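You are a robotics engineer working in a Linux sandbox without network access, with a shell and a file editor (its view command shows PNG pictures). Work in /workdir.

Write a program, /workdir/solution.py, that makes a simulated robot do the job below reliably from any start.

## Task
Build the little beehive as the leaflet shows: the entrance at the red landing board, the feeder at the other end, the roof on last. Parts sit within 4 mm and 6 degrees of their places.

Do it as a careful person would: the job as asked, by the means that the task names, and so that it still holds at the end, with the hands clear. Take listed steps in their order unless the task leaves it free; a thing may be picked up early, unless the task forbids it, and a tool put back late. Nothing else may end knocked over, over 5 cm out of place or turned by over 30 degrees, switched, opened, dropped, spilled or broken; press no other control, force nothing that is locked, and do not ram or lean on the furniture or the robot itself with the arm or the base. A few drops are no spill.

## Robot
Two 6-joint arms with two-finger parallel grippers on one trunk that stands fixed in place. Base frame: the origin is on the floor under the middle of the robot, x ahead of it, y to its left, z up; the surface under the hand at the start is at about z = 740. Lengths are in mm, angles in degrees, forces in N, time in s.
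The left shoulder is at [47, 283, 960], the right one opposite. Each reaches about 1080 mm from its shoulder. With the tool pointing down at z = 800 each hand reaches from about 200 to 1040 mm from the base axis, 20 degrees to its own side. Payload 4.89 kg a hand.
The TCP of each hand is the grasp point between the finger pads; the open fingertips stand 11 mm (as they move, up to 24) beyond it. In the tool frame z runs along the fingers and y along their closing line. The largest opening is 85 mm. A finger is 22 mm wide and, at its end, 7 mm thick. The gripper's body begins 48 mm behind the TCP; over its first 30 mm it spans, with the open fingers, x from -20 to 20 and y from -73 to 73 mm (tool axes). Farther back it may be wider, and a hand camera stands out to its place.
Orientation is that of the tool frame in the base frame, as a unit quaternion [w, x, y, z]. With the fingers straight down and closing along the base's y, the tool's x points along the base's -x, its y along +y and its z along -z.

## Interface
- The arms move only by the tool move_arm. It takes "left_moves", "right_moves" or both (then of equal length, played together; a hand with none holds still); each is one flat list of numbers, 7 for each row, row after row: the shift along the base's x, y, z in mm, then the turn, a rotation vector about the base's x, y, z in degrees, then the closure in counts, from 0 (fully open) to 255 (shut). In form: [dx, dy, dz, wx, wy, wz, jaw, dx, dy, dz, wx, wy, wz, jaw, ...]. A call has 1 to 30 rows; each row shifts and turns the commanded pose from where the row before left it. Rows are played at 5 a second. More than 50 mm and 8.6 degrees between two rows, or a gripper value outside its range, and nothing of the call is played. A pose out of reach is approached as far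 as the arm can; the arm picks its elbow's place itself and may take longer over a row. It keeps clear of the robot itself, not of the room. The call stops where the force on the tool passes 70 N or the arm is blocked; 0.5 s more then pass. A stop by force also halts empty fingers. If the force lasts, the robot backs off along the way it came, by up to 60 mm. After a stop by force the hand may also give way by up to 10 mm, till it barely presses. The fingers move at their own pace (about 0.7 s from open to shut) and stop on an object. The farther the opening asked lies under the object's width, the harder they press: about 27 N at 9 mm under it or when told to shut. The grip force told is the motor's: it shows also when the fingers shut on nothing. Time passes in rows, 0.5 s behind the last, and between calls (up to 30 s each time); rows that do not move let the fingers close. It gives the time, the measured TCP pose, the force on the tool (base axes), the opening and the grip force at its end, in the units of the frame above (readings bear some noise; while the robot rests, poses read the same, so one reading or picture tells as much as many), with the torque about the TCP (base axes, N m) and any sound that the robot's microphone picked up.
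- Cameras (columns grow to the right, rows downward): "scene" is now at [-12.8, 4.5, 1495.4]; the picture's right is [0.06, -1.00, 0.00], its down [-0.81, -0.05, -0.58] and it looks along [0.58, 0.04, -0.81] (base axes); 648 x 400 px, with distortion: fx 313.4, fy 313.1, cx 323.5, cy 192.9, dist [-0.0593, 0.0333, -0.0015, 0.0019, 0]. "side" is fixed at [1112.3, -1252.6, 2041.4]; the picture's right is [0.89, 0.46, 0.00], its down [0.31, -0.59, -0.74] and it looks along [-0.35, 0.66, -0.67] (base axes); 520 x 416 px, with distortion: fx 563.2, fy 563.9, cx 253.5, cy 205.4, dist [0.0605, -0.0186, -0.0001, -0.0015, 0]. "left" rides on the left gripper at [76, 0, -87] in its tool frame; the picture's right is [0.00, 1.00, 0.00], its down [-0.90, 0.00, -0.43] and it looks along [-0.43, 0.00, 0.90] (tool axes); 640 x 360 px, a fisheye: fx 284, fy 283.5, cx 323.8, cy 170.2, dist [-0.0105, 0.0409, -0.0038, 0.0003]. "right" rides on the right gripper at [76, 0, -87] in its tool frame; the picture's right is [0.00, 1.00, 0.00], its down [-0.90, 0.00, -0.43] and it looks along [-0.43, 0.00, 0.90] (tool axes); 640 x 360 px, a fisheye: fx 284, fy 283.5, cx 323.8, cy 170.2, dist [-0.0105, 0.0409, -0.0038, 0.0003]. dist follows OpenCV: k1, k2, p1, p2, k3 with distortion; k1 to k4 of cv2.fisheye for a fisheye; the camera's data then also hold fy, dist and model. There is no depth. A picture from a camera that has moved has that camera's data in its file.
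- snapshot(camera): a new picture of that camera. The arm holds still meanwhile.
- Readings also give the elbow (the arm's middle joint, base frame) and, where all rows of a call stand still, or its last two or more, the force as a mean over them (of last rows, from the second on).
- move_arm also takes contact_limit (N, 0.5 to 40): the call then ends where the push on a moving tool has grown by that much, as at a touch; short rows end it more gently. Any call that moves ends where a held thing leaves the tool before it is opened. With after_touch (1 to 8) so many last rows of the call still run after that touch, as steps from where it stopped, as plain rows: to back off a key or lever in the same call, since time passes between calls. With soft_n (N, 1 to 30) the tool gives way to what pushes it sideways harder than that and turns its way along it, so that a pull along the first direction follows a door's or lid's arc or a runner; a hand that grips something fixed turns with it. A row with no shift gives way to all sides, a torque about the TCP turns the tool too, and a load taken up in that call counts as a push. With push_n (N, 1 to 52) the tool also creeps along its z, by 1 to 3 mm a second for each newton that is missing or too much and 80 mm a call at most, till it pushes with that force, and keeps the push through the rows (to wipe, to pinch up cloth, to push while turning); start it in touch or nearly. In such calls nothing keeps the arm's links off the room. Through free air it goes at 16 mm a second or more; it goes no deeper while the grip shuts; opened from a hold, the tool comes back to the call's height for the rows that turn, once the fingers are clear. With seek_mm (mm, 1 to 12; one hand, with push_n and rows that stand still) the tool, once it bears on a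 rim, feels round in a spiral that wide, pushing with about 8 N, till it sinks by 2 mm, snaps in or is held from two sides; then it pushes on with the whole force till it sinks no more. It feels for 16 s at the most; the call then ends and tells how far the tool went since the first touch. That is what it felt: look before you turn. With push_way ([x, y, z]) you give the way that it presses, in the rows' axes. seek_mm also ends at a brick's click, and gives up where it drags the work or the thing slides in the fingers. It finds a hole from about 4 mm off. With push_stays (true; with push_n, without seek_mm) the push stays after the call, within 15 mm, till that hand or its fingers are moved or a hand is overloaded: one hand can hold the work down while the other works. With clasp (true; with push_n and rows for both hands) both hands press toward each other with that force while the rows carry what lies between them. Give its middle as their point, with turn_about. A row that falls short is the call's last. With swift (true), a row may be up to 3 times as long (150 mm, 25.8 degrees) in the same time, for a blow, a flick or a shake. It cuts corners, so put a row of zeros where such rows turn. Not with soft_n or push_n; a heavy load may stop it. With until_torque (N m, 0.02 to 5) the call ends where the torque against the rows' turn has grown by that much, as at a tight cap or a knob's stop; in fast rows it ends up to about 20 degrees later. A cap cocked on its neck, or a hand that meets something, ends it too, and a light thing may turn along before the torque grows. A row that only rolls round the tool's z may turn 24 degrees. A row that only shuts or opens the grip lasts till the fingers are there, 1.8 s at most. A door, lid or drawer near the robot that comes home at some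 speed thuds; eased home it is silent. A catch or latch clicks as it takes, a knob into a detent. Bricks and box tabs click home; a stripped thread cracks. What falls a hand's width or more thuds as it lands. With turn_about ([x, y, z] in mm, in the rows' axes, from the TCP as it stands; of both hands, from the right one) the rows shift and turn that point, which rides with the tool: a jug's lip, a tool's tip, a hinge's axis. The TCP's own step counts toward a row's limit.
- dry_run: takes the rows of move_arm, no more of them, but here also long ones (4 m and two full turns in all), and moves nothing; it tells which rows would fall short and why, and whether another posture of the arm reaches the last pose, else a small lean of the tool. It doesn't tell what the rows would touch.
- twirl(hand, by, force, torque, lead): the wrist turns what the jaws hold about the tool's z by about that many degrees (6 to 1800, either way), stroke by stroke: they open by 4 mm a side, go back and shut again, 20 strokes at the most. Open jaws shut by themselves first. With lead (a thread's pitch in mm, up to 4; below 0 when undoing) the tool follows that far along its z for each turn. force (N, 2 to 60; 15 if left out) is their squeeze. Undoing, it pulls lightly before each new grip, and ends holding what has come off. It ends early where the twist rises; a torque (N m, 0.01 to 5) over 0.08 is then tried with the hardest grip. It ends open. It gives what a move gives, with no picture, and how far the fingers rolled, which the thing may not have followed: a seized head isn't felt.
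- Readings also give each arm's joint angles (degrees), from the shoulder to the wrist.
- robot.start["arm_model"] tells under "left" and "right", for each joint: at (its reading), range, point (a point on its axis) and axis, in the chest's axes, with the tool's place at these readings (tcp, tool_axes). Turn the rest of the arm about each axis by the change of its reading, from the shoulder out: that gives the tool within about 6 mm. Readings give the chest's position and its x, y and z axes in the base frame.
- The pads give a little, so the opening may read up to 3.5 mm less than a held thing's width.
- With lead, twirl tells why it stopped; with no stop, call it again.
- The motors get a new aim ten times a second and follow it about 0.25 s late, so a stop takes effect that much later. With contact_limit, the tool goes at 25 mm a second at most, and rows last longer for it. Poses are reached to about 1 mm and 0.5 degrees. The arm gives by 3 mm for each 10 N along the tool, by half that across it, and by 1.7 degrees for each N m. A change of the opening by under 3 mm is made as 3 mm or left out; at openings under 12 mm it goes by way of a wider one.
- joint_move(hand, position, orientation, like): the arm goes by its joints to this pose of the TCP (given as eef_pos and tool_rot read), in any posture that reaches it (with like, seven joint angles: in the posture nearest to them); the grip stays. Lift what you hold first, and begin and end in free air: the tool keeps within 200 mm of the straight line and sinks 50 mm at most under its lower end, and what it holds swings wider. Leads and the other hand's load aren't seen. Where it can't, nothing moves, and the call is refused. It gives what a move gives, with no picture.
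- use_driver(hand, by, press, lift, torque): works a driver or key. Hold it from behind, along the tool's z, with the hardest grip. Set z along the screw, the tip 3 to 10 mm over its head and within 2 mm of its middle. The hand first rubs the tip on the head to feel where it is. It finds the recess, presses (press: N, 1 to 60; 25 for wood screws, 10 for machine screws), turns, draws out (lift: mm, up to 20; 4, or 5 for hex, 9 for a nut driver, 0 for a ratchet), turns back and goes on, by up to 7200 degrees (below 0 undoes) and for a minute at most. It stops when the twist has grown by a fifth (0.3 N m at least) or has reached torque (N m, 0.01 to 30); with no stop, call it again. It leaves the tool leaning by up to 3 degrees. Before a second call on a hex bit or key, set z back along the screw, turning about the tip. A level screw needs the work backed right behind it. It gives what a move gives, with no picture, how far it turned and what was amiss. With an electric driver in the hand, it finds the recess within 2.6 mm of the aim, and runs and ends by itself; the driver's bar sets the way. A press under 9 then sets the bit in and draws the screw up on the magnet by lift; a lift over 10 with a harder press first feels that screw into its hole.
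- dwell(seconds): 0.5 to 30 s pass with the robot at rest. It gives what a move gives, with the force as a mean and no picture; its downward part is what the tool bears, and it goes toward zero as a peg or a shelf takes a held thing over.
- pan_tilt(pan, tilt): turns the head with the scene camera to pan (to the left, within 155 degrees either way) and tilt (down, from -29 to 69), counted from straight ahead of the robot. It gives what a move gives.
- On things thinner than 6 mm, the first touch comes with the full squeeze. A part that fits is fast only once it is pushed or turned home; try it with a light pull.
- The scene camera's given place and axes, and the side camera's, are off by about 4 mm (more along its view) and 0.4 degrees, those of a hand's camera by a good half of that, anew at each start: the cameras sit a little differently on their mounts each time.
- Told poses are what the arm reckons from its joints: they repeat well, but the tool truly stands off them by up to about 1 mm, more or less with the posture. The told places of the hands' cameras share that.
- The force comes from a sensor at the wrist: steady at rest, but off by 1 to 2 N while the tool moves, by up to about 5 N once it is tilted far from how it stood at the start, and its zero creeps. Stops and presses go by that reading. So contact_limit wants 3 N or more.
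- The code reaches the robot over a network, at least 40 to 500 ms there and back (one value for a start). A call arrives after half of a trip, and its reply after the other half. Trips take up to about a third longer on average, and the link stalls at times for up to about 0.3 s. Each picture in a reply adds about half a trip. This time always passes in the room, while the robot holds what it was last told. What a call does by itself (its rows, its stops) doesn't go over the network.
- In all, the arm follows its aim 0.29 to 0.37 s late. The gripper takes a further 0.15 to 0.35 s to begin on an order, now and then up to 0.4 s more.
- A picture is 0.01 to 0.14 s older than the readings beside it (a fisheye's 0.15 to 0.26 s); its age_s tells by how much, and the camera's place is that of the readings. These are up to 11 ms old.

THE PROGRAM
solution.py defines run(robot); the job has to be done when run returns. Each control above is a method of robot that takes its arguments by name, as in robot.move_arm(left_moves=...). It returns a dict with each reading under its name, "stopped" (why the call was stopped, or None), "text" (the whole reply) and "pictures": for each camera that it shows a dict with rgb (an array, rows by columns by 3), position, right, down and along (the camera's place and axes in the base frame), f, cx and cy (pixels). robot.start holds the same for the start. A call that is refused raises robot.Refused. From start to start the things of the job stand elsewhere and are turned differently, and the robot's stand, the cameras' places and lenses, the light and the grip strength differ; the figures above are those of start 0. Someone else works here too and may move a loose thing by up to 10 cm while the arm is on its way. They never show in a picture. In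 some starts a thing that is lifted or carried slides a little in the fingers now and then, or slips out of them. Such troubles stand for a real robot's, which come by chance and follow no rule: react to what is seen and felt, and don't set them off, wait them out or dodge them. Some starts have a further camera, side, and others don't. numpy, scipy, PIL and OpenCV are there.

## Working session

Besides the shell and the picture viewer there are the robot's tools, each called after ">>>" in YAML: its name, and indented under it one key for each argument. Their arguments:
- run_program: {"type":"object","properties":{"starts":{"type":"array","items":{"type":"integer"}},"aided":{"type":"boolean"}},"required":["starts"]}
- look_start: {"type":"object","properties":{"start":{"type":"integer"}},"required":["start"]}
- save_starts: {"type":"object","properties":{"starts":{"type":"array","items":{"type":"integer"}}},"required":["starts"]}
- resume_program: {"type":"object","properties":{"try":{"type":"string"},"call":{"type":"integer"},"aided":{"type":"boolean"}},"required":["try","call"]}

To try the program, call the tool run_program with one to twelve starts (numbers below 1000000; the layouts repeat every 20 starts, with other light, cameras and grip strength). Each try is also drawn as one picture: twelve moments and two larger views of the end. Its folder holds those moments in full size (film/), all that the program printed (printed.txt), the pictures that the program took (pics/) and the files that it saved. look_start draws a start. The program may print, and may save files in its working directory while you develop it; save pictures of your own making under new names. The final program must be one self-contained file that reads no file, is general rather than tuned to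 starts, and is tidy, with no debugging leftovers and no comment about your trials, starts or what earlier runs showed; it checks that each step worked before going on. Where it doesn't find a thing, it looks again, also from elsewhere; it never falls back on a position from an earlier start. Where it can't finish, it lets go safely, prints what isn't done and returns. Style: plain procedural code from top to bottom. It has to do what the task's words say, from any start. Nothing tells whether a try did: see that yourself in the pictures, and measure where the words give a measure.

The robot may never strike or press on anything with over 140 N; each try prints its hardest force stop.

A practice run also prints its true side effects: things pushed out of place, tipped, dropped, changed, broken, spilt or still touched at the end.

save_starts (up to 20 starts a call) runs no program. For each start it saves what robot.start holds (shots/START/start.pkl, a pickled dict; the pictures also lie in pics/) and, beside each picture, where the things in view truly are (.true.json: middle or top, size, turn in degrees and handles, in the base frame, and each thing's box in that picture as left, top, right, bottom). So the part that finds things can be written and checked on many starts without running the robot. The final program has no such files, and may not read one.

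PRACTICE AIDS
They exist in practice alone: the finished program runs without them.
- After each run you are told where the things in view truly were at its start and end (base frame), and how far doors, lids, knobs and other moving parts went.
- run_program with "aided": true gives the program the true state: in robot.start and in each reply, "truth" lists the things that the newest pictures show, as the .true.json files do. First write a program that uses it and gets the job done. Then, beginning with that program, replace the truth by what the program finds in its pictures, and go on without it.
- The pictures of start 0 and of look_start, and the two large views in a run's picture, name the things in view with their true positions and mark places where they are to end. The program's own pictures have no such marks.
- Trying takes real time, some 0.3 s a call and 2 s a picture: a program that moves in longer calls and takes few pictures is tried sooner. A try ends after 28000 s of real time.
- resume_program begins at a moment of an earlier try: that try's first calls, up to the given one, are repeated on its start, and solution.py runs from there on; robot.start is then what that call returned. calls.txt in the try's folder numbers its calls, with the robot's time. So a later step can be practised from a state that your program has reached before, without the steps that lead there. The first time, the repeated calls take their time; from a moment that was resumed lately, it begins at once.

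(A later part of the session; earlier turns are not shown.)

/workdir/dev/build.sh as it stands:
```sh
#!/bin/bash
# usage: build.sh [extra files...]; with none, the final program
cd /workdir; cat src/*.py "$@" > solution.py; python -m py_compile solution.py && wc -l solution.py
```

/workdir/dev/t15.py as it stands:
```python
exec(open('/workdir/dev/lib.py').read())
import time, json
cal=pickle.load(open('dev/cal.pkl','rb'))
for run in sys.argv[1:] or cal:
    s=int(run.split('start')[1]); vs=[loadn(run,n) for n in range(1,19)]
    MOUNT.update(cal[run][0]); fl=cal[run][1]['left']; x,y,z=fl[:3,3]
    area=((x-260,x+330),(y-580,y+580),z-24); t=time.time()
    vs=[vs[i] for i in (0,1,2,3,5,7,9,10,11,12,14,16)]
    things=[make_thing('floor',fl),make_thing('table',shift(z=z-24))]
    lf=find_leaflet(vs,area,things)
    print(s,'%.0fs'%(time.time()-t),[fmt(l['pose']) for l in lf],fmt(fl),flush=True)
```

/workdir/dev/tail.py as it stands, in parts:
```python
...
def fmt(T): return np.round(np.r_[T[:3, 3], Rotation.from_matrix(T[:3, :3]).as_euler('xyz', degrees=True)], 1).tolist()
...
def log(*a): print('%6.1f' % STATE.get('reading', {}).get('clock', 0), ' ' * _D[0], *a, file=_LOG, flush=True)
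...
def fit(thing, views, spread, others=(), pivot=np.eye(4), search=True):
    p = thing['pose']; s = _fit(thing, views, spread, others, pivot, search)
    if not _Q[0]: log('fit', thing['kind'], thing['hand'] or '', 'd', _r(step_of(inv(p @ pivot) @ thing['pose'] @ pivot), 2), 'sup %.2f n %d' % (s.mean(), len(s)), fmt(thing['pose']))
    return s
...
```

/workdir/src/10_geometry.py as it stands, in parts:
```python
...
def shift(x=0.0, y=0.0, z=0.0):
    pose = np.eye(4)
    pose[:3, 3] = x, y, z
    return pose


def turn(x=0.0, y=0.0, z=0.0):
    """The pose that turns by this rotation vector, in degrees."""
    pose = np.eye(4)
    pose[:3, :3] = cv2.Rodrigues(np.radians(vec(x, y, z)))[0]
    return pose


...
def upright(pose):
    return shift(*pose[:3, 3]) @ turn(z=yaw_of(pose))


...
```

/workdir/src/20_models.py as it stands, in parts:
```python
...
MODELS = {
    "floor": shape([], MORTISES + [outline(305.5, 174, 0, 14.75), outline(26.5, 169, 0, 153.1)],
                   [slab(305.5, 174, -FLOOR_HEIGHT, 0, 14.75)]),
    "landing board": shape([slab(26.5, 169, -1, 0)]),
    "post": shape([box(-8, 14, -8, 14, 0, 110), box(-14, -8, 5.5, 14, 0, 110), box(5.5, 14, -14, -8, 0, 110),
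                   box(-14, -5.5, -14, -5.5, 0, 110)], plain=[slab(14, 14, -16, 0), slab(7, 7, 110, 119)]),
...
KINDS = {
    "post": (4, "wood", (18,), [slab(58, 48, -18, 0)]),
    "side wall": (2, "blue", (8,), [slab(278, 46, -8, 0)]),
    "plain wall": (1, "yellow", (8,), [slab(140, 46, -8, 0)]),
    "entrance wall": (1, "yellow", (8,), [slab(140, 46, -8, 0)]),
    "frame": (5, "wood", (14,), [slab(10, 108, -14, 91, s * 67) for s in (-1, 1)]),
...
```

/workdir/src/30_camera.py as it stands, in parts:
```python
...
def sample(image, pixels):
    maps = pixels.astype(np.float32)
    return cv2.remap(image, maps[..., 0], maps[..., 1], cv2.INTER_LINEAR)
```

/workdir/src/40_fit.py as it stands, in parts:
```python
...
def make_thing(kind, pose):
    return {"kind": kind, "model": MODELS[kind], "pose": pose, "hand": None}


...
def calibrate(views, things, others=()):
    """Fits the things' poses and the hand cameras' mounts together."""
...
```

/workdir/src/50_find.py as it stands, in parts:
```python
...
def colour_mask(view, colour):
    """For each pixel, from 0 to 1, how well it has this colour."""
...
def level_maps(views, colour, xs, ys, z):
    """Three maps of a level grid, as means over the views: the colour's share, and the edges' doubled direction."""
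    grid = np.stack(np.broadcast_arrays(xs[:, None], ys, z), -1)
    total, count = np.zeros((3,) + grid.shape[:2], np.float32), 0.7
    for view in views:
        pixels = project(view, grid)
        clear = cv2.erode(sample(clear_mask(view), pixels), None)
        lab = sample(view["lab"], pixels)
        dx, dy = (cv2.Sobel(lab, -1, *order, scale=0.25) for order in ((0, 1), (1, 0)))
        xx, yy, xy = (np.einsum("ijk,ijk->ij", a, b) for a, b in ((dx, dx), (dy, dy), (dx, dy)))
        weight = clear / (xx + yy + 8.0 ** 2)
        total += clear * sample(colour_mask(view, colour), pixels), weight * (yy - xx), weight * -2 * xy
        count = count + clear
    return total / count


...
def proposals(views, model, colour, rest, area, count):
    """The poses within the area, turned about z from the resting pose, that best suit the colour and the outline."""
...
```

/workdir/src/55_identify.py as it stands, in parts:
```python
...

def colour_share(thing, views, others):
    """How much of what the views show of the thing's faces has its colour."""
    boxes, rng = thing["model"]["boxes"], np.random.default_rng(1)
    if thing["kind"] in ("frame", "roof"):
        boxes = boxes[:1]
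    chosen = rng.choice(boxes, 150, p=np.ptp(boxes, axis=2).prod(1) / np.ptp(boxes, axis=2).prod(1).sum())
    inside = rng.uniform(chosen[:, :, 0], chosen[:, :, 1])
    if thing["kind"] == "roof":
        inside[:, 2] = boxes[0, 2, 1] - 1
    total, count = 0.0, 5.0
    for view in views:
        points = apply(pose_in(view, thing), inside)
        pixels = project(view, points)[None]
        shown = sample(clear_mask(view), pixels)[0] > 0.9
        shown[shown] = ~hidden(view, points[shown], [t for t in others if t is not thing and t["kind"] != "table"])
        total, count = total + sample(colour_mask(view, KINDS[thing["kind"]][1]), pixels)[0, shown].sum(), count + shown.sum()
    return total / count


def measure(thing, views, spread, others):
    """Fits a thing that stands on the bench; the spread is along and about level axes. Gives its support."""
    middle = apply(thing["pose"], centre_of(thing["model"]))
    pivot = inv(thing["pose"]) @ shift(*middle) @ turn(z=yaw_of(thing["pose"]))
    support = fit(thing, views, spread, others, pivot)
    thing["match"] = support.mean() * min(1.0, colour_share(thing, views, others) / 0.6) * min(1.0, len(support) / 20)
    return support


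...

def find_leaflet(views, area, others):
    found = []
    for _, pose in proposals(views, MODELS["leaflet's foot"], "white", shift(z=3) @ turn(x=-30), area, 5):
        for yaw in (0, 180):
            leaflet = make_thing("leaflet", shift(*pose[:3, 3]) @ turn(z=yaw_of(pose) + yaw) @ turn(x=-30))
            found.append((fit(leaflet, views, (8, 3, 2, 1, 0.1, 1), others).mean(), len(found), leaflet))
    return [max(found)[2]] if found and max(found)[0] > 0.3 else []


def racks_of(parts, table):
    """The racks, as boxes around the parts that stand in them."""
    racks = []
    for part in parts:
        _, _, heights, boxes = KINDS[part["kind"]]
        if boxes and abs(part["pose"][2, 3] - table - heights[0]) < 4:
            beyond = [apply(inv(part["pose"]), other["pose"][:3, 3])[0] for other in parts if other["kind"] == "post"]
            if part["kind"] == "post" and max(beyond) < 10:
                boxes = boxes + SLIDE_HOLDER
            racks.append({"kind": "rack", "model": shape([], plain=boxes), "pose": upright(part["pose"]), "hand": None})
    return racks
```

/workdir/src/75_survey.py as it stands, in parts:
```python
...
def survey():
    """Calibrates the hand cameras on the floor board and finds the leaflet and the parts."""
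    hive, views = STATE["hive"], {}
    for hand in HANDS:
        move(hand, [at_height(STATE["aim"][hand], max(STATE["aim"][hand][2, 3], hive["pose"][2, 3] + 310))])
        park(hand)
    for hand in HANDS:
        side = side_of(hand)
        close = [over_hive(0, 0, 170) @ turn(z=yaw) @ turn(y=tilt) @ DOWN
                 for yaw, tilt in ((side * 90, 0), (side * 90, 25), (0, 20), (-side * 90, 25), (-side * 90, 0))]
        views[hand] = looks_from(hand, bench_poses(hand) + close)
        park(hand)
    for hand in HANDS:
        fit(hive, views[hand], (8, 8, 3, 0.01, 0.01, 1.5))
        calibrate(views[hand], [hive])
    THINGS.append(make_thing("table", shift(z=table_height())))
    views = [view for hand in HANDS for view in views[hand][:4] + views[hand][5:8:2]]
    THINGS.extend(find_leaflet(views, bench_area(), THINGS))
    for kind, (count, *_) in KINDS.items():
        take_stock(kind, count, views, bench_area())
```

View /workdir/v/a.png

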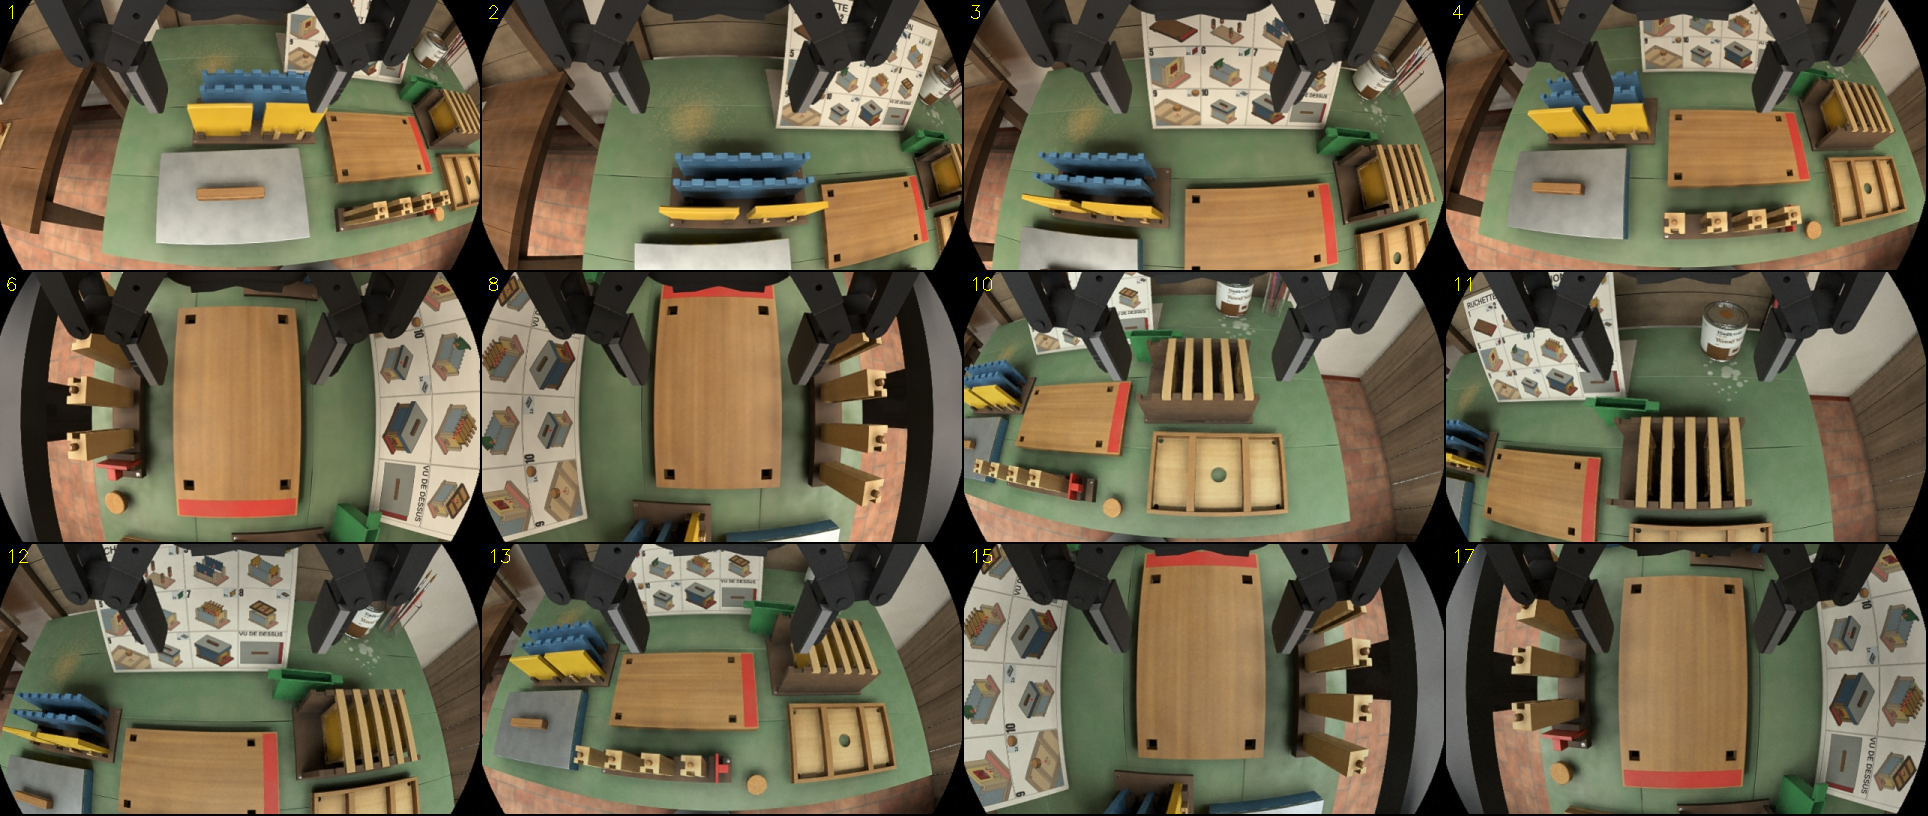

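```bash
cd /workdir; python - <<'E'
p='/workdir/src/55_identify.py'; s=open(p).read()
s=s.replace('def colour_share(thing, views, others):','def colour_share(thing, colour, views, others):')
s=s.replace('sample(colour_mask(view, KINDS[thing["kind"]][1]), pixels)','sample(colour_mask(view, colour), pixels)')
s=s.replace('''    thing["match"] = support.mean() * min(1.0, colour_share(thing, views, others) / 0.6) * min(1.0, len(support) / 20)
''','''    share = colour_share(thing, KINDS[thing["kind"]][1], views, others)
    thing["match"] = support.mean() * min(1.0, share / 0.6) * min(1.0, len(support) / 20)
''')
s=s.replace('''            found.append((fit(leaflet, views, (8, 3, 2, 1, 0.1, 1), others).mean(), len(found), leaflet))
    return [max(found)[2]] if found and max(found)[0] > 0.3 else []
''','''            support = fit(leaflet, views, (8, 3, 2, 1, 0.1, 1), others).mean()
            found.append(dict(leaflet, match=support * colour_share(leaflet, "white", views, others)))
    print([(round(f["match"],2), fmt(f["pose"])[::5]) for f in found])
    return [leaflet for leaflet in sorted(found, key=lambda leaflet: -leaflet["match"])[:1] if leaflet["match"] > 0.15]
''')
open(p,'w').write(s)
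E
python dev/t15.py
```

```text
[(np.float64(0.39), [741.01, -93.22]), (np.float64(0.06), [738.6, 86.77]), (np.float64(0.09), [328.81, -87.05]), (np.float64(0.04), [327.73, 92.9]), (np.float64(0.02), [393.72, -89.68]), (np.float64(0.06), [391.87, 90.31]), (np.float64(0.1), [858.35, -62.48]), (np.float64(0.06), [854.16, 118.23]), (np.float64(0.07), [514.66, 92.97]), (np.float64(0.01), [516.95, -87.0])]
1 4s [[741.01, -139.59, 742.46, -29.78, 0.03, -93.22]] [534.85, -39.55, 763.42, 0.1, 0.07, -89.97]
[(np.float64(0.3), [836.74, -83.81]), (np.float64(0.05), [836.19, 96.22]), (np.float64(0.08), [447.23, -90.38]), (np.float64(0.01), [445.64, 89.62]), (np.float64(0.02), [557.29, -91.54]), (np.float64(0.04), [556.61, 88.72]), (np.float64(0.07), [622.52, 89.46]), (np.float64(0.01), [624.81, -90.54]), (np.float64(0.03), [493.79, -90.12]), (np.float64(0.04), [492.14, 90.08])]
14 4s [[836.74, -66.23, 742.84, -29.83, -0.05, -83.81]] [635.1, 10.14, 763.53, 0.16, 0.01, -89.96]
[(np.float64(0.49), [720.6, -89.1]), (np.float64(0.09), [717.6, 90.93]), (np.float64(0.07), [262.32, -91.7]), (np.float64(0.04), [260.29, 88.35]), (np.float64(0.11), [455.55, 88.18]), (np.float64(0.0), [457.06, -91.63]), (np.float64(0.08), [345.33, 87.49]), (np.float64(0.04), [347.5, -92.58]), (np.float64(0.03), [715.24, 90.57]), (np.float64(0.12), [718.13, -89.04])]
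2 3s [[720.6, -101.31, 743.22, -29.7, -0.02, -89.1]] [485.19, -89.77, 763.62, 0.11, 0.06, -89.97]
[(np.float64(0.16), [743.5, 97.19]), (np.float64(0.49), [747.5, -82.9]), (np.float64(0.12), [291.73, -89.92]), (np.float64(0.01), [290.9, 90.03]), (np.float64(0.08), [291.55, -90.05]), (np.float64(0.02), [289.6, 89.93]), (np.float64(0.16), [774.01, -83.28]), (np.float64(0.08), [772.8, 97.37]), (np.float64(0.1), [486.27, 90.78]), (np.float64(0.02), [488.22, -89.15])]
0 3s [[747.5, -10.13, 742.28, -29.78, -0.05, -82.9]] [535.48, 10.33, 763.47, 0.16, -0.02, -89.96]
[(np.float64(0.32), [799.44, -95.6]), (np.float64(0.04), [796.86, 84.45]), (np.float64(0.04), [426.84, -100.48]), (np.float64(0.01), [428.75, 80.74]), (np.float64(0.04), [620.15, 82.24]), (np.float64(0.01), [621.58, -97.6]), (np.float64(0.04), [534.67, 82.75]), (np.float64(0.02), [534.98, -97.76]), (np.float64(0.09), [893.84, -119.32]), (np.float64(0.05), [897.15, 60.28])]
9 3s [[799.44, 115.3, 742.33, -29.76, -0.02, -95.6]] [634.55, 10.23, 762.93, 0.16, -0.04, -89.99]
[(np.float64(0.21), [687.49, 91.92]), (np.float64(0.46), [688.37, -88.0]), (np.float64(0.1), [226.68, -88.23]), (np.float64(0.09), [224.78, 91.62]), (np.float64(0.11), [192.26, -89.66]), (np.float64(0.02), [190.46, 90.14]), (np.float64(0.13), [696.47, -88.12]), (np.float64(0.12), [695.51, 91.83]), (np.float64(0.09), [403.93, 91.38]), (np.float64(0.02), [405.29, -88.42])]
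11 3s [[688.37, 126.77, 743.36, -29.85, 0.07, -88.0]] [435.67, 110.25, 764.06, 0.21, 0.02, -89.88]
[(np.float64(0.17), [660.67, 88.05]), (np.float64(0.49), [661.51, -92.13]), (np.float64(0.06), [219.09, -98.7]), (np.float64(0.04), [219.39, 80.98]), (np.float64(0.09), [668.77, 88.16]), (np.float64(0.11), [670.32, -92.36]), (np.float64(0.07), [418.56, 81.19]), (np.float64(0.01), [418.2, -97.9]), (np.float64(0.01), [350.41, -89.84]), (np.float64(0.03), [348.13, 90.49])]
12 3s [[661.51, 14.25, 743.14, -29.89, 0.06, -92.13]] [435.32, 9.67, 763.28, 0.15, -0.01, -89.99]
[(np.float64(0.23), [766.22, 89.91]), (np.float64(0.3), [765.87, -90.25]), (np.float64(0.08), [338.88, -87.71]), (np.float64(0.05), [337.04, 92.35]), (np.float64(0.15), [766.04, -89.8]), (np.float64(0.13), [765.64, 90.08]), (np.float64(0.08), [513.48, 92.37]), (np.float64(0.01), [515.26, -87.66]), (np.float64(0.04), [290.65, -90.06]), (np.float64(0.0), [288.9, 90.09])]
19 3s [[765.87, 39.78, 741.26, -29.05, -0.27, -90.25]] [534.33, 9.29, 763.55, -0.03, 0.01, -89.98]
[(np.float64(0.14), [646.54, 78.58]), (np.float64(0.57), [647.83, -101.36]), (np.float64(0.1), [215.18, -90.24]), (np.float64(0.06), [213.15, 89.64]), (np.float64(0.1), [298.81, 88.69]), (np.float64(0.05), [300.95, -91.31]), (np.float64(0.1), [393.33, 89.52]), (np.float64(0.02), [394.84, -90.21]), (np.float64(0.13), [606.01, -101.43]), (np.float64(0.06), [604.57, 78.71])]
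8 4s [[647.83, 76.59, 743.59, -29.76, 0.07, -101.36]] [434.88, 9.72, 763.83, 0.09, 0.01, -89.93]
[(np.float64(0.31), [693.85, -95.67]), (np.float64(0.07), [691.85, 84.1]), (np.float64(0.07), [286.84, -84.24]), (np.float64(0.02), [286.97, 96.0]), (np.float64(0.07), [454.41, 96.26]), (np.float64(0.01), [457.56, -83.98]), (np.float64(0.01), [398.98, -89.42]), (np.float64(0.03), [398.91, 91.34]), (np.float64(0.03), [349.92, -89.86]), (np.float64(0.05), [348.4, 90.1])]
7 4s [[693.85, -88.57, 743.67, -29.98, 0.18, -95.67]] [485.83, -89.01, 764.32, 0.2, 0.1, -89.85]
```

```bash
cd /workdir; python - <<'E'
p='/workdir/src/55_identify.py'; s=open(p).read()
a=s.index('def find_leaflet'); b=s.index('def racks_of')
s=s[:a]+'''def find_leaflet(views, area, others):
    """The leaflet, which leans back from the robot, as a list of one or none."""
    found = []
    for _, pose in proposals(views, MODELS["leaflet's foot"], "white", shift(z=3) @ turn(x=-30), area, 5):
        leaflet = make_thing("leaflet", upright(pose) @ turn(z=180 * (pose[:2, 1] @ pose[:2, 3] < 0)) @ turn(x=-30))
        support = fit(leaflet, views, (8, 3, 2, 1, 0.1, 1), others).mean()
        found.append(dict(leaflet, match=support * colour_share(leaflet, "white", views, others)))
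    return [leaflet for leaflet in sorted(found, key=lambda leaflet: -leaflet["match"])[:1] if leaflet["match"] > 0.15]


'''+s[b:]
open(p,'w').write(s)
p='/workdir/src/75_survey.py'; s=open(p).read()
s=s.replace('''        calibrate(views[hand], [hive])
''','''        calibrate(views[hand], [hive])
        hive["pose"] = upright(hive["pose"])
''')
open(p,'w').write(s)
E
python dev/t15.py 008_start19 008_start0;  dev/build.sh dev/tail.py
```

```text
19 3s [[765.87, 39.78, 741.26, -29.05, -0.27, -90.25]] [534.33, 9.29, 763.55, -0.03, 0.01, -89.98]
0 3s [[747.5, -10.13, 742.28, -29.78, -0.05, -82.9]] [535.48, 10.33, 763.47, 0.16, -0.02, -89.96]
1235 solution.py
```

>>> run_program:
  starts: [5]
  aided: true

```text
start 5: the program ran to its end; ended at 981 s after 371 calls; force stops 0; side effects: none; picture: runs/009_start5/film.png
truly, at the start (base frame, mm): grooved post middle [370.0, 130.0, 810.0], turned -90.0 degrees; grooved post middle [370.0, 72.0, 810.0], turned -90.0 degrees; grooved post middle [370.0, 14.0, 810.0], turned -90.0 degrees; grooved post middle [370.0, -44.0, 810.0], turned -90.0 degrees; notched side wall middle [652.0, 318.0, 803.0], turned -90.0 degrees; notched side wall middle [610.0, 318.0, 803.0], turned -90.0 degrees; plain end wall middle [568.0, 388.0, 803.0], turned -90.0 degrees; entrance wall middle [563.0, 248.0, 803.0], turned -90.0 degrees; entrance slide middle [370.0, -86.0, 781.0], turned 0.0 degrees; syrup feeder middle [602.0, -225.0, 799.0], turned -90.0 degrees; comb frame middle [602.0, -261.0, 800.0], turned -90.0 degrees; comb frame middle [602.0, -297.0, 800.0], turned -90.0 degrees; comb frame middle [602.0, -333.0, 800.0], turned -90.0 degrees; comb frame middle [602.0, -369.0, 800.0], turned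 -90.0 degrees; comb frame middle [602.0, -405.0, 800.0], turned -90.0 degrees; crown board middle [406.0, -321.0, 752.0], turned -95.0 degrees
truly, at the end (base frame, mm): grooved post middle [602.0, -108.0, 815.0], turned -89.0 degrees; grooved post middle [602.0, 128.0, 815.0], turned 0.0 degrees; grooved post middle [468.0, 128.0, 815.0], turned 90.0 degrees; grooved post middle [467.0, -109.0, 815.0], turned 180.0 degrees; notched side wall middle [468.0, 10.0, 819.0], turned -90.0 degrees; notched side wall middle [602.0, 10.0, 819.0], turned -90.0 degrees; plain end wall middle [535.0, 128.0, 819.0], turned 0.0 degrees; entrance wall middle [534.0, -113.0, 819.0], turned 0.0 degrees; entrance slide middle [535.0, -125.0, 787.0], turned 0.0 degrees; syrup feeder middle [535.0, 100.0, 827.0], turned 90.0 degrees; comb frame middle [535.0, -43.0, 828.0], turned -90.0 degrees; comb frame middle [535.0, -8.0, 828.0], turned -90.0 degrees; comb frame middle [535.0, 28.0, 828.0], turned -90.0 degrees; comb frame middle [535.0, 65.0, 828.0], turned -90.0 degrees; comb frame middle [535.0, -80.0, 828.0], turned -90.0 degrees; crown board middle [535.0, 10.0, 886.0], turned -90.0 degrees
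```

View /workdir/runs/009_start5/film.png

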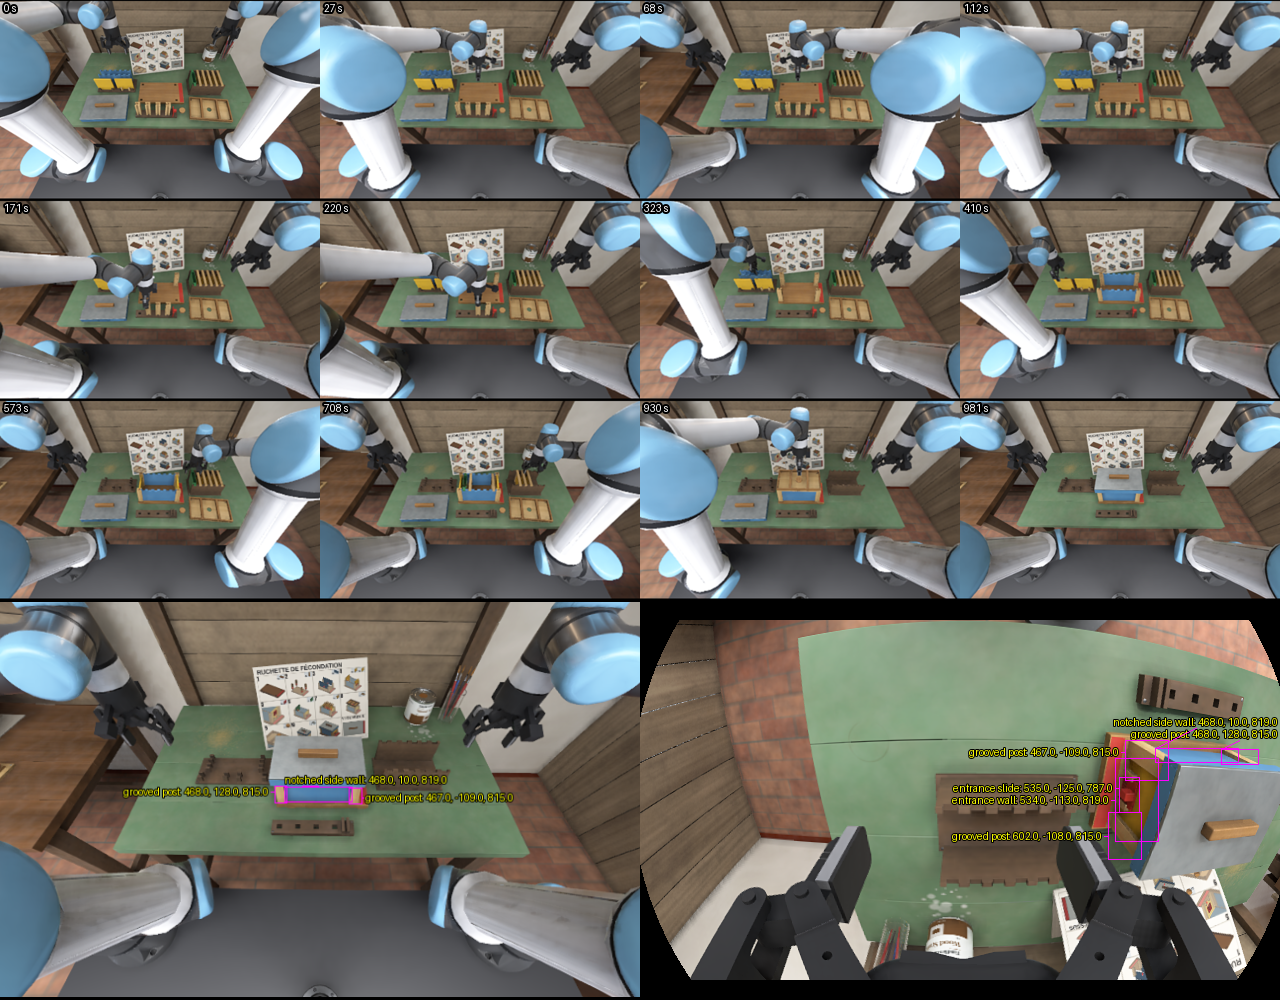

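```bash
cd /workdir; cat runs/009_start5/printed.txt; grep -n "> fit_part" runs/009_start5/log.txt | head -3; awk '/> fit_part/{c++} c==1' runs/009_start5/log.txt | cut -c1-220; tail -1 runs/009_start5/log.txt
```

```text
79:  89.9  > fit_part (post, [118.0, 67.0, 0.0, 0.0, 0.0, 0.0])
123: 163.1  > fit_part (post, [-118.0, 67.0, 0.0, 0.0, 0.0, 90.0])
162: 212.0  > fit_part (post, [-118.0, -67.0, 0.0, 0.0, 0.0, 180.0])
  89.9  > fit_part (post, [118.0, 67.0, 0.0, 0.0, 0.0, 0.0])
  89.9   > choose 
  89.9   < choose (left, post[369.6, 130.1, 757.3, -0.2, 0.1, -90.4]m0.56, grip[0.0, -0.0, 106.9, 180.0, 0.0, -0.0], [118.0, 67.0, 0.0, 0.0, 0.0, 0.0])
  89.9   > take_over (left)
 112.3    . 43 l 23  [535.0, 8.2, 933.7] err [0.1, -1.3, 0.2] [0.2, 0.0, 0.0] F [-0.6, 0.3, -0.1] [-0.05, -0.08, 0.0] w 85.3 0.0 
 112.3    LOOK 19 left
 119.5    . 45 l 28  [535.1, 8.5, 933.3] err [0.2, -1.0, -0.2] [0.0, 0.0, 0.4] F [-0.2, 0.3, 0.0] [-0.03, -0.02, 0.0] w 85.3 0.0 
 119.5    LOOK 20 left
 119.5    fit floor  d [-0.13, -0.26, 0.25, -0.0, -0.0, 0.09] sup 0.72 n 500 [534.6, 9.6, 763.7, -0.0, -0.0, -90.0]
 119.5   < take_over None
 119.5   > take (left, post[369.6, 130.1, 757.3, -0.2, 0.1, -90.4]m0.56, grip[0.0, -0.0, 106.9, 180.0, 0.0, -0.0])
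 127.0    . 47 l 29  [370.1, 128.0, 909.2] err [-0.0, -1.8, 0.0] [-0.1, -0.2, 0.2] F [-0.1, 0.2, 0.1] [-0.02, -0.01, 0.01] w 85.3 0.0 
 127.0    LOOK 21 left
 127.0    fit post  d [-0.18, -0.3, 0.0, 0.04, -0.02, 0.42] sup 0.55 n 110 [369.4, 130.3, 757.3, -0.1, 0.1, -89.9]
 129.9    . 49 l 4  [370.0, 128.0, 909.2] err [-0.1, -1.8, 0.0] [-0.1, -0.2, 0.2] F [-0.1, 0.2, 0.3] [-0.03, -0.01, 0.0] w 42.5 0.0 
 131.5    . 50 l 3  [369.2, 130.2, 895.2] err [-0.7, -1.6, 0.1] [-0.3, -0.3, -0.0] F [-0.3, 0.2, 0.1] [-0.02, -0.05, 0.02] w 42.5 0.0 
 134.9    . 51 l 12 cl6 [370.6, 129.9, 864.0] err [0.3, -1.7, -0.1] [0.0, -0.1, 0.1] F [-0.4, 0.1, 0.2] [-0.01, -0.06, 0.01] w 42.5 0.0 
 137.3    . 52 l 4  [370.6, 129.9, 864.1] err [0.3, -1.7, 0.0] [0.0, -0.1, 0.1] F [-0.6, 0.1, 0.4] [-0.01, -0.09, 0.0] w 27.9 41.0 
 139.6    . 53 l 6  [370.7, 130.1, 888.9] err [0.4, -1.5, -0.2] [0.0, -0.1, 0.1] F [-0.5, 0.2, -0.6] [-0.03, -0.05, -0.01] w 27.9 41.0 
 139.6   < take True post[-0.2, 0.0, 106.7, 180.0, 0.0, -0.0]m0.55
 139.6   > lower (left, post[-0.2, 0.0, 106.7, 180.0, 0.0, -0.0]m0.55, grip[0.0, -0.0, 106.9, 180.0, 0.0, -0.0])
 145.5    . 54 l 24  [602.1, -110.0, 907.8] err [0.5, -1.4, -0.6] [-0.1, -0.1, 0.2] F [0.0, 0.1, -0.2] [-0.01, 0.0, 0.0] w 27.9 41.0 
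 145.5    LOOK 22 left
 145.5    fit post left d [-0.37, 0.13, 0.64, 0.31, 0.17, 0.07] sup 0.42 n 87 [-0.3, -0.4, 107.3, -179.7, 0.2, 0.1]
 145.5    fit floor  d [-0.45, 0.31, -0.03, 0.0, 0.0, -0.02] sup 0.67 n 233 [534.9, 10.1, 763.7, -0.0, 0.0, -90.0]
 148.1    . 56 l 4 cl8 [602.0, -108.5, 899.2] err [0.5, -1.4, -0.5] [-0.3, 0.0, 0.3] F [-0.4, 0.0, -0.2] [-0.01, -0.06, 0.01] w 27.9 40.0 
 148.1    LOOK 23 left
 148.1    fit post left d [-0.99, 0.01, 0.63, 0.18, 0.55, -0.01] sup 0.45 n 88 [-0.3, -0.7, 108.0, -179.5, 0.7, 0.1]
 148.1    fit floor  d [0.22, 0.18, -0.04, 0.0, 0.0, -0.05] sup 0.67 n 214 [535.1, 9.9, 763.6, 0.0, 0.0, -90.1]
 150.8    . 58 l 6 cl8 [602.0, -109.8, 892.0] err [0.4, -1.3, -0.1] [-0.2, -0.1, 0.0] F [-0.3, 0.4, 0.1] [-0.05, -0.04, 0.0] w 27.9 41.0 
 155.6    . 59 l 19 cl10 [602.1, -109.7, 870.2] err [0.3, -1.1, 1.5] [0.2, -0.1, 0.2] F [-1.2, 2.0, 4.8] [0.05, -0.05, -0.01] w 27.9 41.0 
 155.6    height -1.40
 155.6   < lower True
 155.6   > let_go (left, post[-0.3, -0.7, 108.0, -179.5, 0.7, 0.1]m0.55, grip[0.0, -0.0, 106.9, 180.0, 0.0, -0.0])
 158.2    . 60 l 4  [602.1, -109.6, 870.3] err [0.3, -1.0, 1.6] [0.2, -0.1, 0.2] F [-0.5, 0.2, 0.3] [-0.02, -0.07, 0.01] w 32.0 0.0 
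 160.7    . 61 l 7  [602.2, -110.4, 912.8] err [0.0, -1.1, -0.9] [0.2, -0.1, 0.2] F [-0.5, -0.1, -0.4] [0.02, -0.07, 0.0] w 32.0 0.0 
 163.1    . 62 l 4  [602.0, -110.5, 912.9] err [-0.2, -1.2, -0.8] [0.2, -0.1, 0.2] F [-0.5, -0.1, -0.2] [0.03, -0.06, -0.01] w 84.7 0.0 
 163.1   < let_go None
 163.1   > sits (left, post[602.0, -107.4, 762.2, 0.1, 0.3, -89.9]m0.55, [118.0, 67.0, 0.0, 0.0, 0.0, 0.0])
 163.1    LOOK 24 left
 163.1    fit floor  d [-0.17, -0.27, -0.04, 0.0, -0.0, 0.02] sup 0.68 n 294 [534.8, 10.1, 763.6, 0.0, 0.0, -90.1]
 163.1    fit post  d [-0.79, 0.12, -1.14, 0.4, 0.44, 0.04] sup 0.50 n 99 [602.2, -106.9, 762.5, 0.4, 0.4, -90.0]
 163.1   < sits True post[602.2, -106.9, 762.5, 0.4, 0.4, -90.0]m0.50
 163.1  < fit_part True
 980.5  END real 809 cpu 38
```

```bash
cd /workdir; cat > dev/sum.py <<'E'
import sys,re
# compact digest of a run's log
for run in sys.argv[1:]:
    L=open('/workdir/runs/%s/log.txt'%run).read().split('\n'); on=False
    for i,l in enumerate(L):
        t=l[7:].strip()
        if t.startswith('> fit_part'): on=True; print('==',l[:60].strip())
        if not on: continue
        if t.startswith('< choose'): print('  ',re.sub(r', -?0\.0','',t)[9:170])
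        elif t.startswith('fit '): print('    ',t.split(' sup')[0][4:],t.split(' sup')[1].split('[')[0])
        elif t.startswith('LOOK'): print('   ',t)
        elif t.startswith('height') : print('    ',L[i-1][7:].strip()[:200],'=>',t)
        elif 'STOP' in t and not L[i+1][7:].strip().startswith('height'): print('    ',t[:220])
        elif t.startswith('< sits') or 'False' in t or 'None' in t and 'fit_part' in t: print('  ',t[:100])
E
python dev/sum.py 009_start5 | awk '/^==/{c++} c>=4 && c<=11'
```

```text
== 260.8  > fit_part (post, [118.0, -67.0, 0.0, 0.0, 0.0, -90.
   (left, post[369.2, -44.2, 757.7, -0.2, -0.2, -89.7]m0.57, grip[0.0, 106.9, 180.0], [118.0, -67.0, -90.0])
    LOOK 33 left
     post  d [0.3, -0.28, -0.08, 0.05, 0.01, -0.1]  0.50 n 109 
    LOOK 34 left
     post left d [-1.33, 0.19, 1.09, 0.43, 0.05, -0.13]  0.59 n 88 
     floor  d [-0.06, -0.01, -0.01, -0.0, -0.0, -0.05]  0.51 n 583 
    LOOK 35 left
     post left d [-0.27, 0.07, 0.32, 0.1, -0.14, -0.03]  0.55 n 86 
     floor  d [-0.13, 0.52, -0.08, -0.0, -0.0, -0.06]  0.51 n 489 
     . 111 l 19 cl10 [466.9, -108.6, 870.4] err [2.5, -0.7, 1.3] [0.2, 0.2, 0.4] F [0.9, 0.9, 4.5] [0.02, -0.09, 0.02] w 27.9 41.0 => height -0.85
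    LOOK 36 left
     floor  d [0.02, 0.04, -0.0, -0.0, 0.0, 0.05]  0.51 n 497 
     post  d [-0.06, -0.43, -0.49, 0.03, 0.04, -0.08]  0.51 n 99 
   < sits True post[467.9, -108.1, 762.9, 0.0, 0.0, 179.8]m0.51
== 309.0  > fit_part (side wall, [0.0, -67.0, 0.0, 0.0, 0.0, 0
   (left, side wall[653.5, 317.9, 746.8, -0.8, -0.2, 89.8]m0.40, grip[-0.0, 106.4, 180.0, 180.0], [0.0, -67.0, 180.0])
    LOOK 37 left
     side wall  d [-0.25, -0.05, -0.0, 0.01, 0.04, 0.1]  0.54 n 158 
    LOOK 38 left
     side wall left d [0.24, 0.3, -0.09, -0.02, 0.39, -0.04]  0.60 n 80 
     floor  d [-0.28, -0.38, -0.05, 0.0, -0.0, -0.04]  0.48 n 448 
    LOOK 39 left
     side wall left d [-0.12, 0.01, 0.07, -0.06, 0.23, 0.05]  0.60 n 80 
     floor  d [-0.03, -0.31, -0.03, 0.0, -0.0, 0.0]  0.47 n 395 
     . 129 l 8 cl10 [467.8, 10.5, 869.3] err [3.1, -0.5, 2.2] [-0.7, 0.3, -0.1] F [-1.2, 1.9, 7.5] [-0.31, 0.07, -0.01] w 9.9 41.0 => height -0.52
    LOOK 40 left
     floor  d [-0.17, 0.03, -0.02, 0.0, -0.0, 0.14]  0.47 n 280 
     side wall  d [0.01, 0.95, 0.15, 0.33, 0.32, -0.18]  0.66 n 230 
   < sits True side wall[466.1, 9.6, 763.4, 0.3, 0.3, 89.8]m0.66
== 356.0  > fit_part (side wall, [0.0, 67.0, 0.0, 0.0, 0.0, 0.
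   (left, side wall[610.3, 317.8, 746.4, -0.1, 89.9]m0.42, grip[-0.0, 106.4, 180.0, 180.0], [0.0, 67.0, 180.0])
    LOOK 41 left
     side wall  d [0.32, 0.56, -0.04, 0.0, 0.02, -0.01]  0.58 n 154 
    LOOK 42 left
     side wall left d [-0.16, 0.3, 0.37, 0.01, 0.27, 0.11]  0.56 n 76 
     floor  d [-0.42, -0.37, -0.02, -0.0, -0.0, -0.22]  0.51 n 600 
    LOOK 43 left
     side wall left d [0.0, 0.01, 0.04, -0.05, 0.06, -0.03]  0.57 n 77 
     floor  d [0.06, 0.23, -0.04, -0.0, -0.0, 0.01]  0.50 n 547 
     . 147 l 8 cl10 [601.9, 9.0, 869.0] err [3.7, -1.5, 0.7] [-0.4, -0.2, 0.2] F [-1.4, -1.2, 5.7] [-0.19, -0.01, 0.0] w 9.9 41.0 => height -1.18
    LOOK 44 left
     floor  d [-0.17, -0.43, 0.03, -0.0, -0.0, -0.11]  0.47 n 418 
     side wall  d [-1.2, 0.04, -0.03, 0.5, 0.06, 0.1]  0.65 n 246 
   < sits True side wall[600.3, 8.8, 763.2, 0.5, 0.1, 89.8]m0.65
== 402.1  > fit_part (plain wall, [-118.0, 0.0, 0.0, 0.0, 0.0,
   (left, plain wall[568.0, 387.2, 745.9, -0.2, 90.3]m0.54, grip[0.0, 106.4, 180.0], [-118.0, -90.0])
    LOOK 45 left
     plain wall  d [-0.03, -0.72, -0.02, 0.07, -0.01, -0.29]  0.65 n 99 
    LOOK 46 left
     plain wall left d [-0.14, 0.29, 0.47, 0.07, -0.08, -0.11]  0.72 n 31 
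     floor  d [0.45, 0.57, 0.05, -0.0, -0.0, 0.13]  0.55 n 1071 
    LOOK 47 left
     plain wall left d [-0.1, 0.04, 0.1, 0.01, -0.15, -0.07]  0.72 n 31 
     floor  d [-0.08, 0.2, -0.02, -0.0, -0.0, -0.03]  0.53 n 1053 
     . 165 l 8 cl10 [534.8, 127.4, 868.6] err [2.8, -1.0, -0.5] [0.0, 0.3, 0.0] F [-2.5, 0.6, 6.8] [0.08, 0.07, 0.02] w 9.9 40.0 => height -1.67
    LOOK 48 left
     floor  d [0.29, 0.37, 0.01, -0.0, -0.0, 0.0]  0.51 n 934 
     plain wall  d [0.39, 0.29, -1.48, -0.07, -0.48, -0.22]  0.69 n 57 
   < sits True plain wall[534.5, 127.6, 761.8, -0.1, -0.5, 179.6]m0.69
== 452.3  > fit_part (entrance wall, [118.0, 0.0, 0.0, 0.0, 0.
   (left, entrance wall[567.3, 247.5, 747.9, -0.3, -0.1, -90.1]m0.52, grip[-0.0, 106.4, 180.0, 180.0], [118.0, 90.0])
    LOOK 49 left
     entrance wall  d [0.41, 0.13, -0.09, -0.08, 0.02, -0.27]  0.50 n 116 
    LOOK 50 left
     entrance wall left d [-0.55, 0.32, 0.24, -0.25, 0.41, -0.11]  0.66 n 45 
     floor  d [0.4, -0.62, -0.05, -0.0, -0.0, 0.03]  0.55 n 1008 
    LOOK 51 left
     entrance wall left d [-0.07, 0.06, 0.12, -0.11, 0.0, -0.03]  0.66 n 47 
     floor  d [-0.16, -0.03, -0.06, -0.0, -0.0, 0.02]  0.50 n 1080 
     . 183 l 8 cl10 [533.8, -108.3, 871.0] err [3.8, -1.1, 1.3] [0.2, 0.4, 0.1] F [2.0, 0.8, 8.3] [0.06, 0.22, -0.01] w 9.9 41.0 => height 0.30
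    LOOK 52 left
     floor  d [-0.08, 0.59, -0.05, -0.0, -0.0, 0.04]  0.48 n 994 
     entrance wall  d [0.03, 0.29, -0.39, 0.36, 0.21, -0.41]  0.63 n 120 
   < sits True entrance wall[534.5, -107.7, 762.8, 0.3, 0.2, -0.5]m0.63
== 500.6  > fit_part (slide, [125.5, 0.0, 0.0, 0.0, 0.0, 90.0]
   (right, slide[369.7, -77.2, 757.6, 1.6, -0.3]m0.63, grip[-0.0, -22.8, 53.9, -180.0, 20.0, -90.0], [125.5, 90.0])
    LOOK 53 right
    LOOK 54 right
     floor  d [-0.15, -0.59, 0.34, -0.0, -0.0, -0.21]  0.51 n 1949 
    LOOK 55 right
     slide  d [0.25, 0.53, -0.12, 0.01, 0.0, -0.41]  0.70 n 88 
    LOOK 56 right
     slide right d [-0.41, 0.17, 0.03, -0.11, -0.65, -0.07]  0.59 n 36 
     floor  d [-0.48, 0.4, 0.01, 0.0, -0.0, 0.05]  0.49 n 752 
    LOOK 57 right
     slide right d [-0.06, 0.06, 0.04, -0.05, 0.07, 0.01]  0.60 n 36 
     floor  d [0.07, -0.02, 0.04, 0.0, -0.0, 0.03]  0.38 n 402 
     . 206 r 22 cl10 [534.8, -138.2, 817.3] err [2.0, 1.6, 3.2] [0.2, -0.0, 0.3] F [0.3, 0.2, 4.8] [0.25, 0.15, 0.0] w 13.9 41.0 => height 0.26
    LOOK 58 right
     floor  d [0.17, 0.17, 0.04, 0.0, -0.0, 0.01]  0.41 n 361 
     slide  d [0.17, -0.47, -0.18, 0.32, -0.11, -0.2]  0.50 n 78 
   < sits True slide[534.6, -115.8, 763.4, 0.3, -0.1, -0.4]m0.50
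== 567.0  > fit_part (feeder, [-90.0, 0.0, 15.5, 0.0, 0.0, 90.
   (right, feeder[601.5, -226.2, 751.3, 0.4, 179.9]m0.55, grip[0.0, -10.9, 94.2, 180.0], [-90.0, 15.5, 90.0])
    LOOK 59 right
     feeder  d [-1.03, -0.9, 0.16, -0.17, 0.0, -0.0]  0.50 n 247 
    LOOK 60 right
     feeder right d [0.1, 0.38, 0.55, 0.08, -0.41, 0.32]  0.40 n 109 
     floor  d [0.48, -1.05, 0.07, -0.0, -0.0, -0.08]  0.51 n 942 
    LOOK 61 right
     feeder right d [-0.0, 0.07, -0.19, 0.02, 0.08, 0.09]  0.39 n 109 
     floor  d [0.42, 0.47, -0.04, -0.0, -0.0, 0.03]  0.49 n 691 
     . 224 r 15 cl10 [534.7, 88.2, 873.3] err [0.2, 2.8, 3.1] [0.1, 0.1, 0.2] F [-0.9, -0.4, 3.1] [0.0, 0.1, 0.06] w 2.7 36.0 => height -0.18
    LOOK 62 right
     floor  d [-0.02, -0.11, 0.11, -0.0, 0.0, 0.02]  0.53 n 1001 
     feeder  d [-0.11, 0.38, -0.99, -0.14, 0.77, 0.38]  0.63 n 245 
   < sits True feeder[533.9, 99.4, 778.2, -0.2, 0.8, 0.1]m0.48
== 616.2  > fit_part (frame, [90.0, 0.0, 17.5, 0.0, 0.0, 90.0]
   (right, frame[601.2, -406.1, 752.4, -0.1, 0.1, -0.3]m0.62, grip[-0.0, 105.9, 180.0, 180.0], [90.0, 17.5, 90.0])
    LOOK 63 right
     frame  d [0.61, 0.98, 0.19, -0.0, -0.02, 0.11]  0.78 n 64 
    LOOK 64 right
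     frame right d [-0.65, 0.28, -0.08, 0.02, 0.0, 0.12]  0.74 n 45 
     floor  d [-0.6, 0.44, -0.03, 0.0, 0.0, 0.03]  0.58 n 1348 
    LOOK 65 right
     frame right d [-0.01, 0.01, -0.21, 0.0, 0.14, -0.03]  0.77 n 45 
     floor  d [-0.06, 0.11, 0.06, 0.0, 0.0, 0.08]  0.53 n 1095 
     . 241 r 10 cl10 [534.9, -80.3, 892.9] err [0.6, 1.6, 0.7] [0.0, -0.3, 0.1] F [-0.6, 0.3, -2.0] [-0.05, -0.09, 0.02] w 16.0 41.0 => height 5.54
    LOOK 66 right
     floor  d [0.13, 0.18, 0.06, -0.0, 0.0, -0.01]  0.53 n 1456 
     frame  d [0.07, 0.38, 0.13, -0.15, 0.3, -0.03]  0.80 n 72 
   < sits True frame[534.5, -80.1, 781.4, -0.2, 0.3, -0.2]m0.80
```

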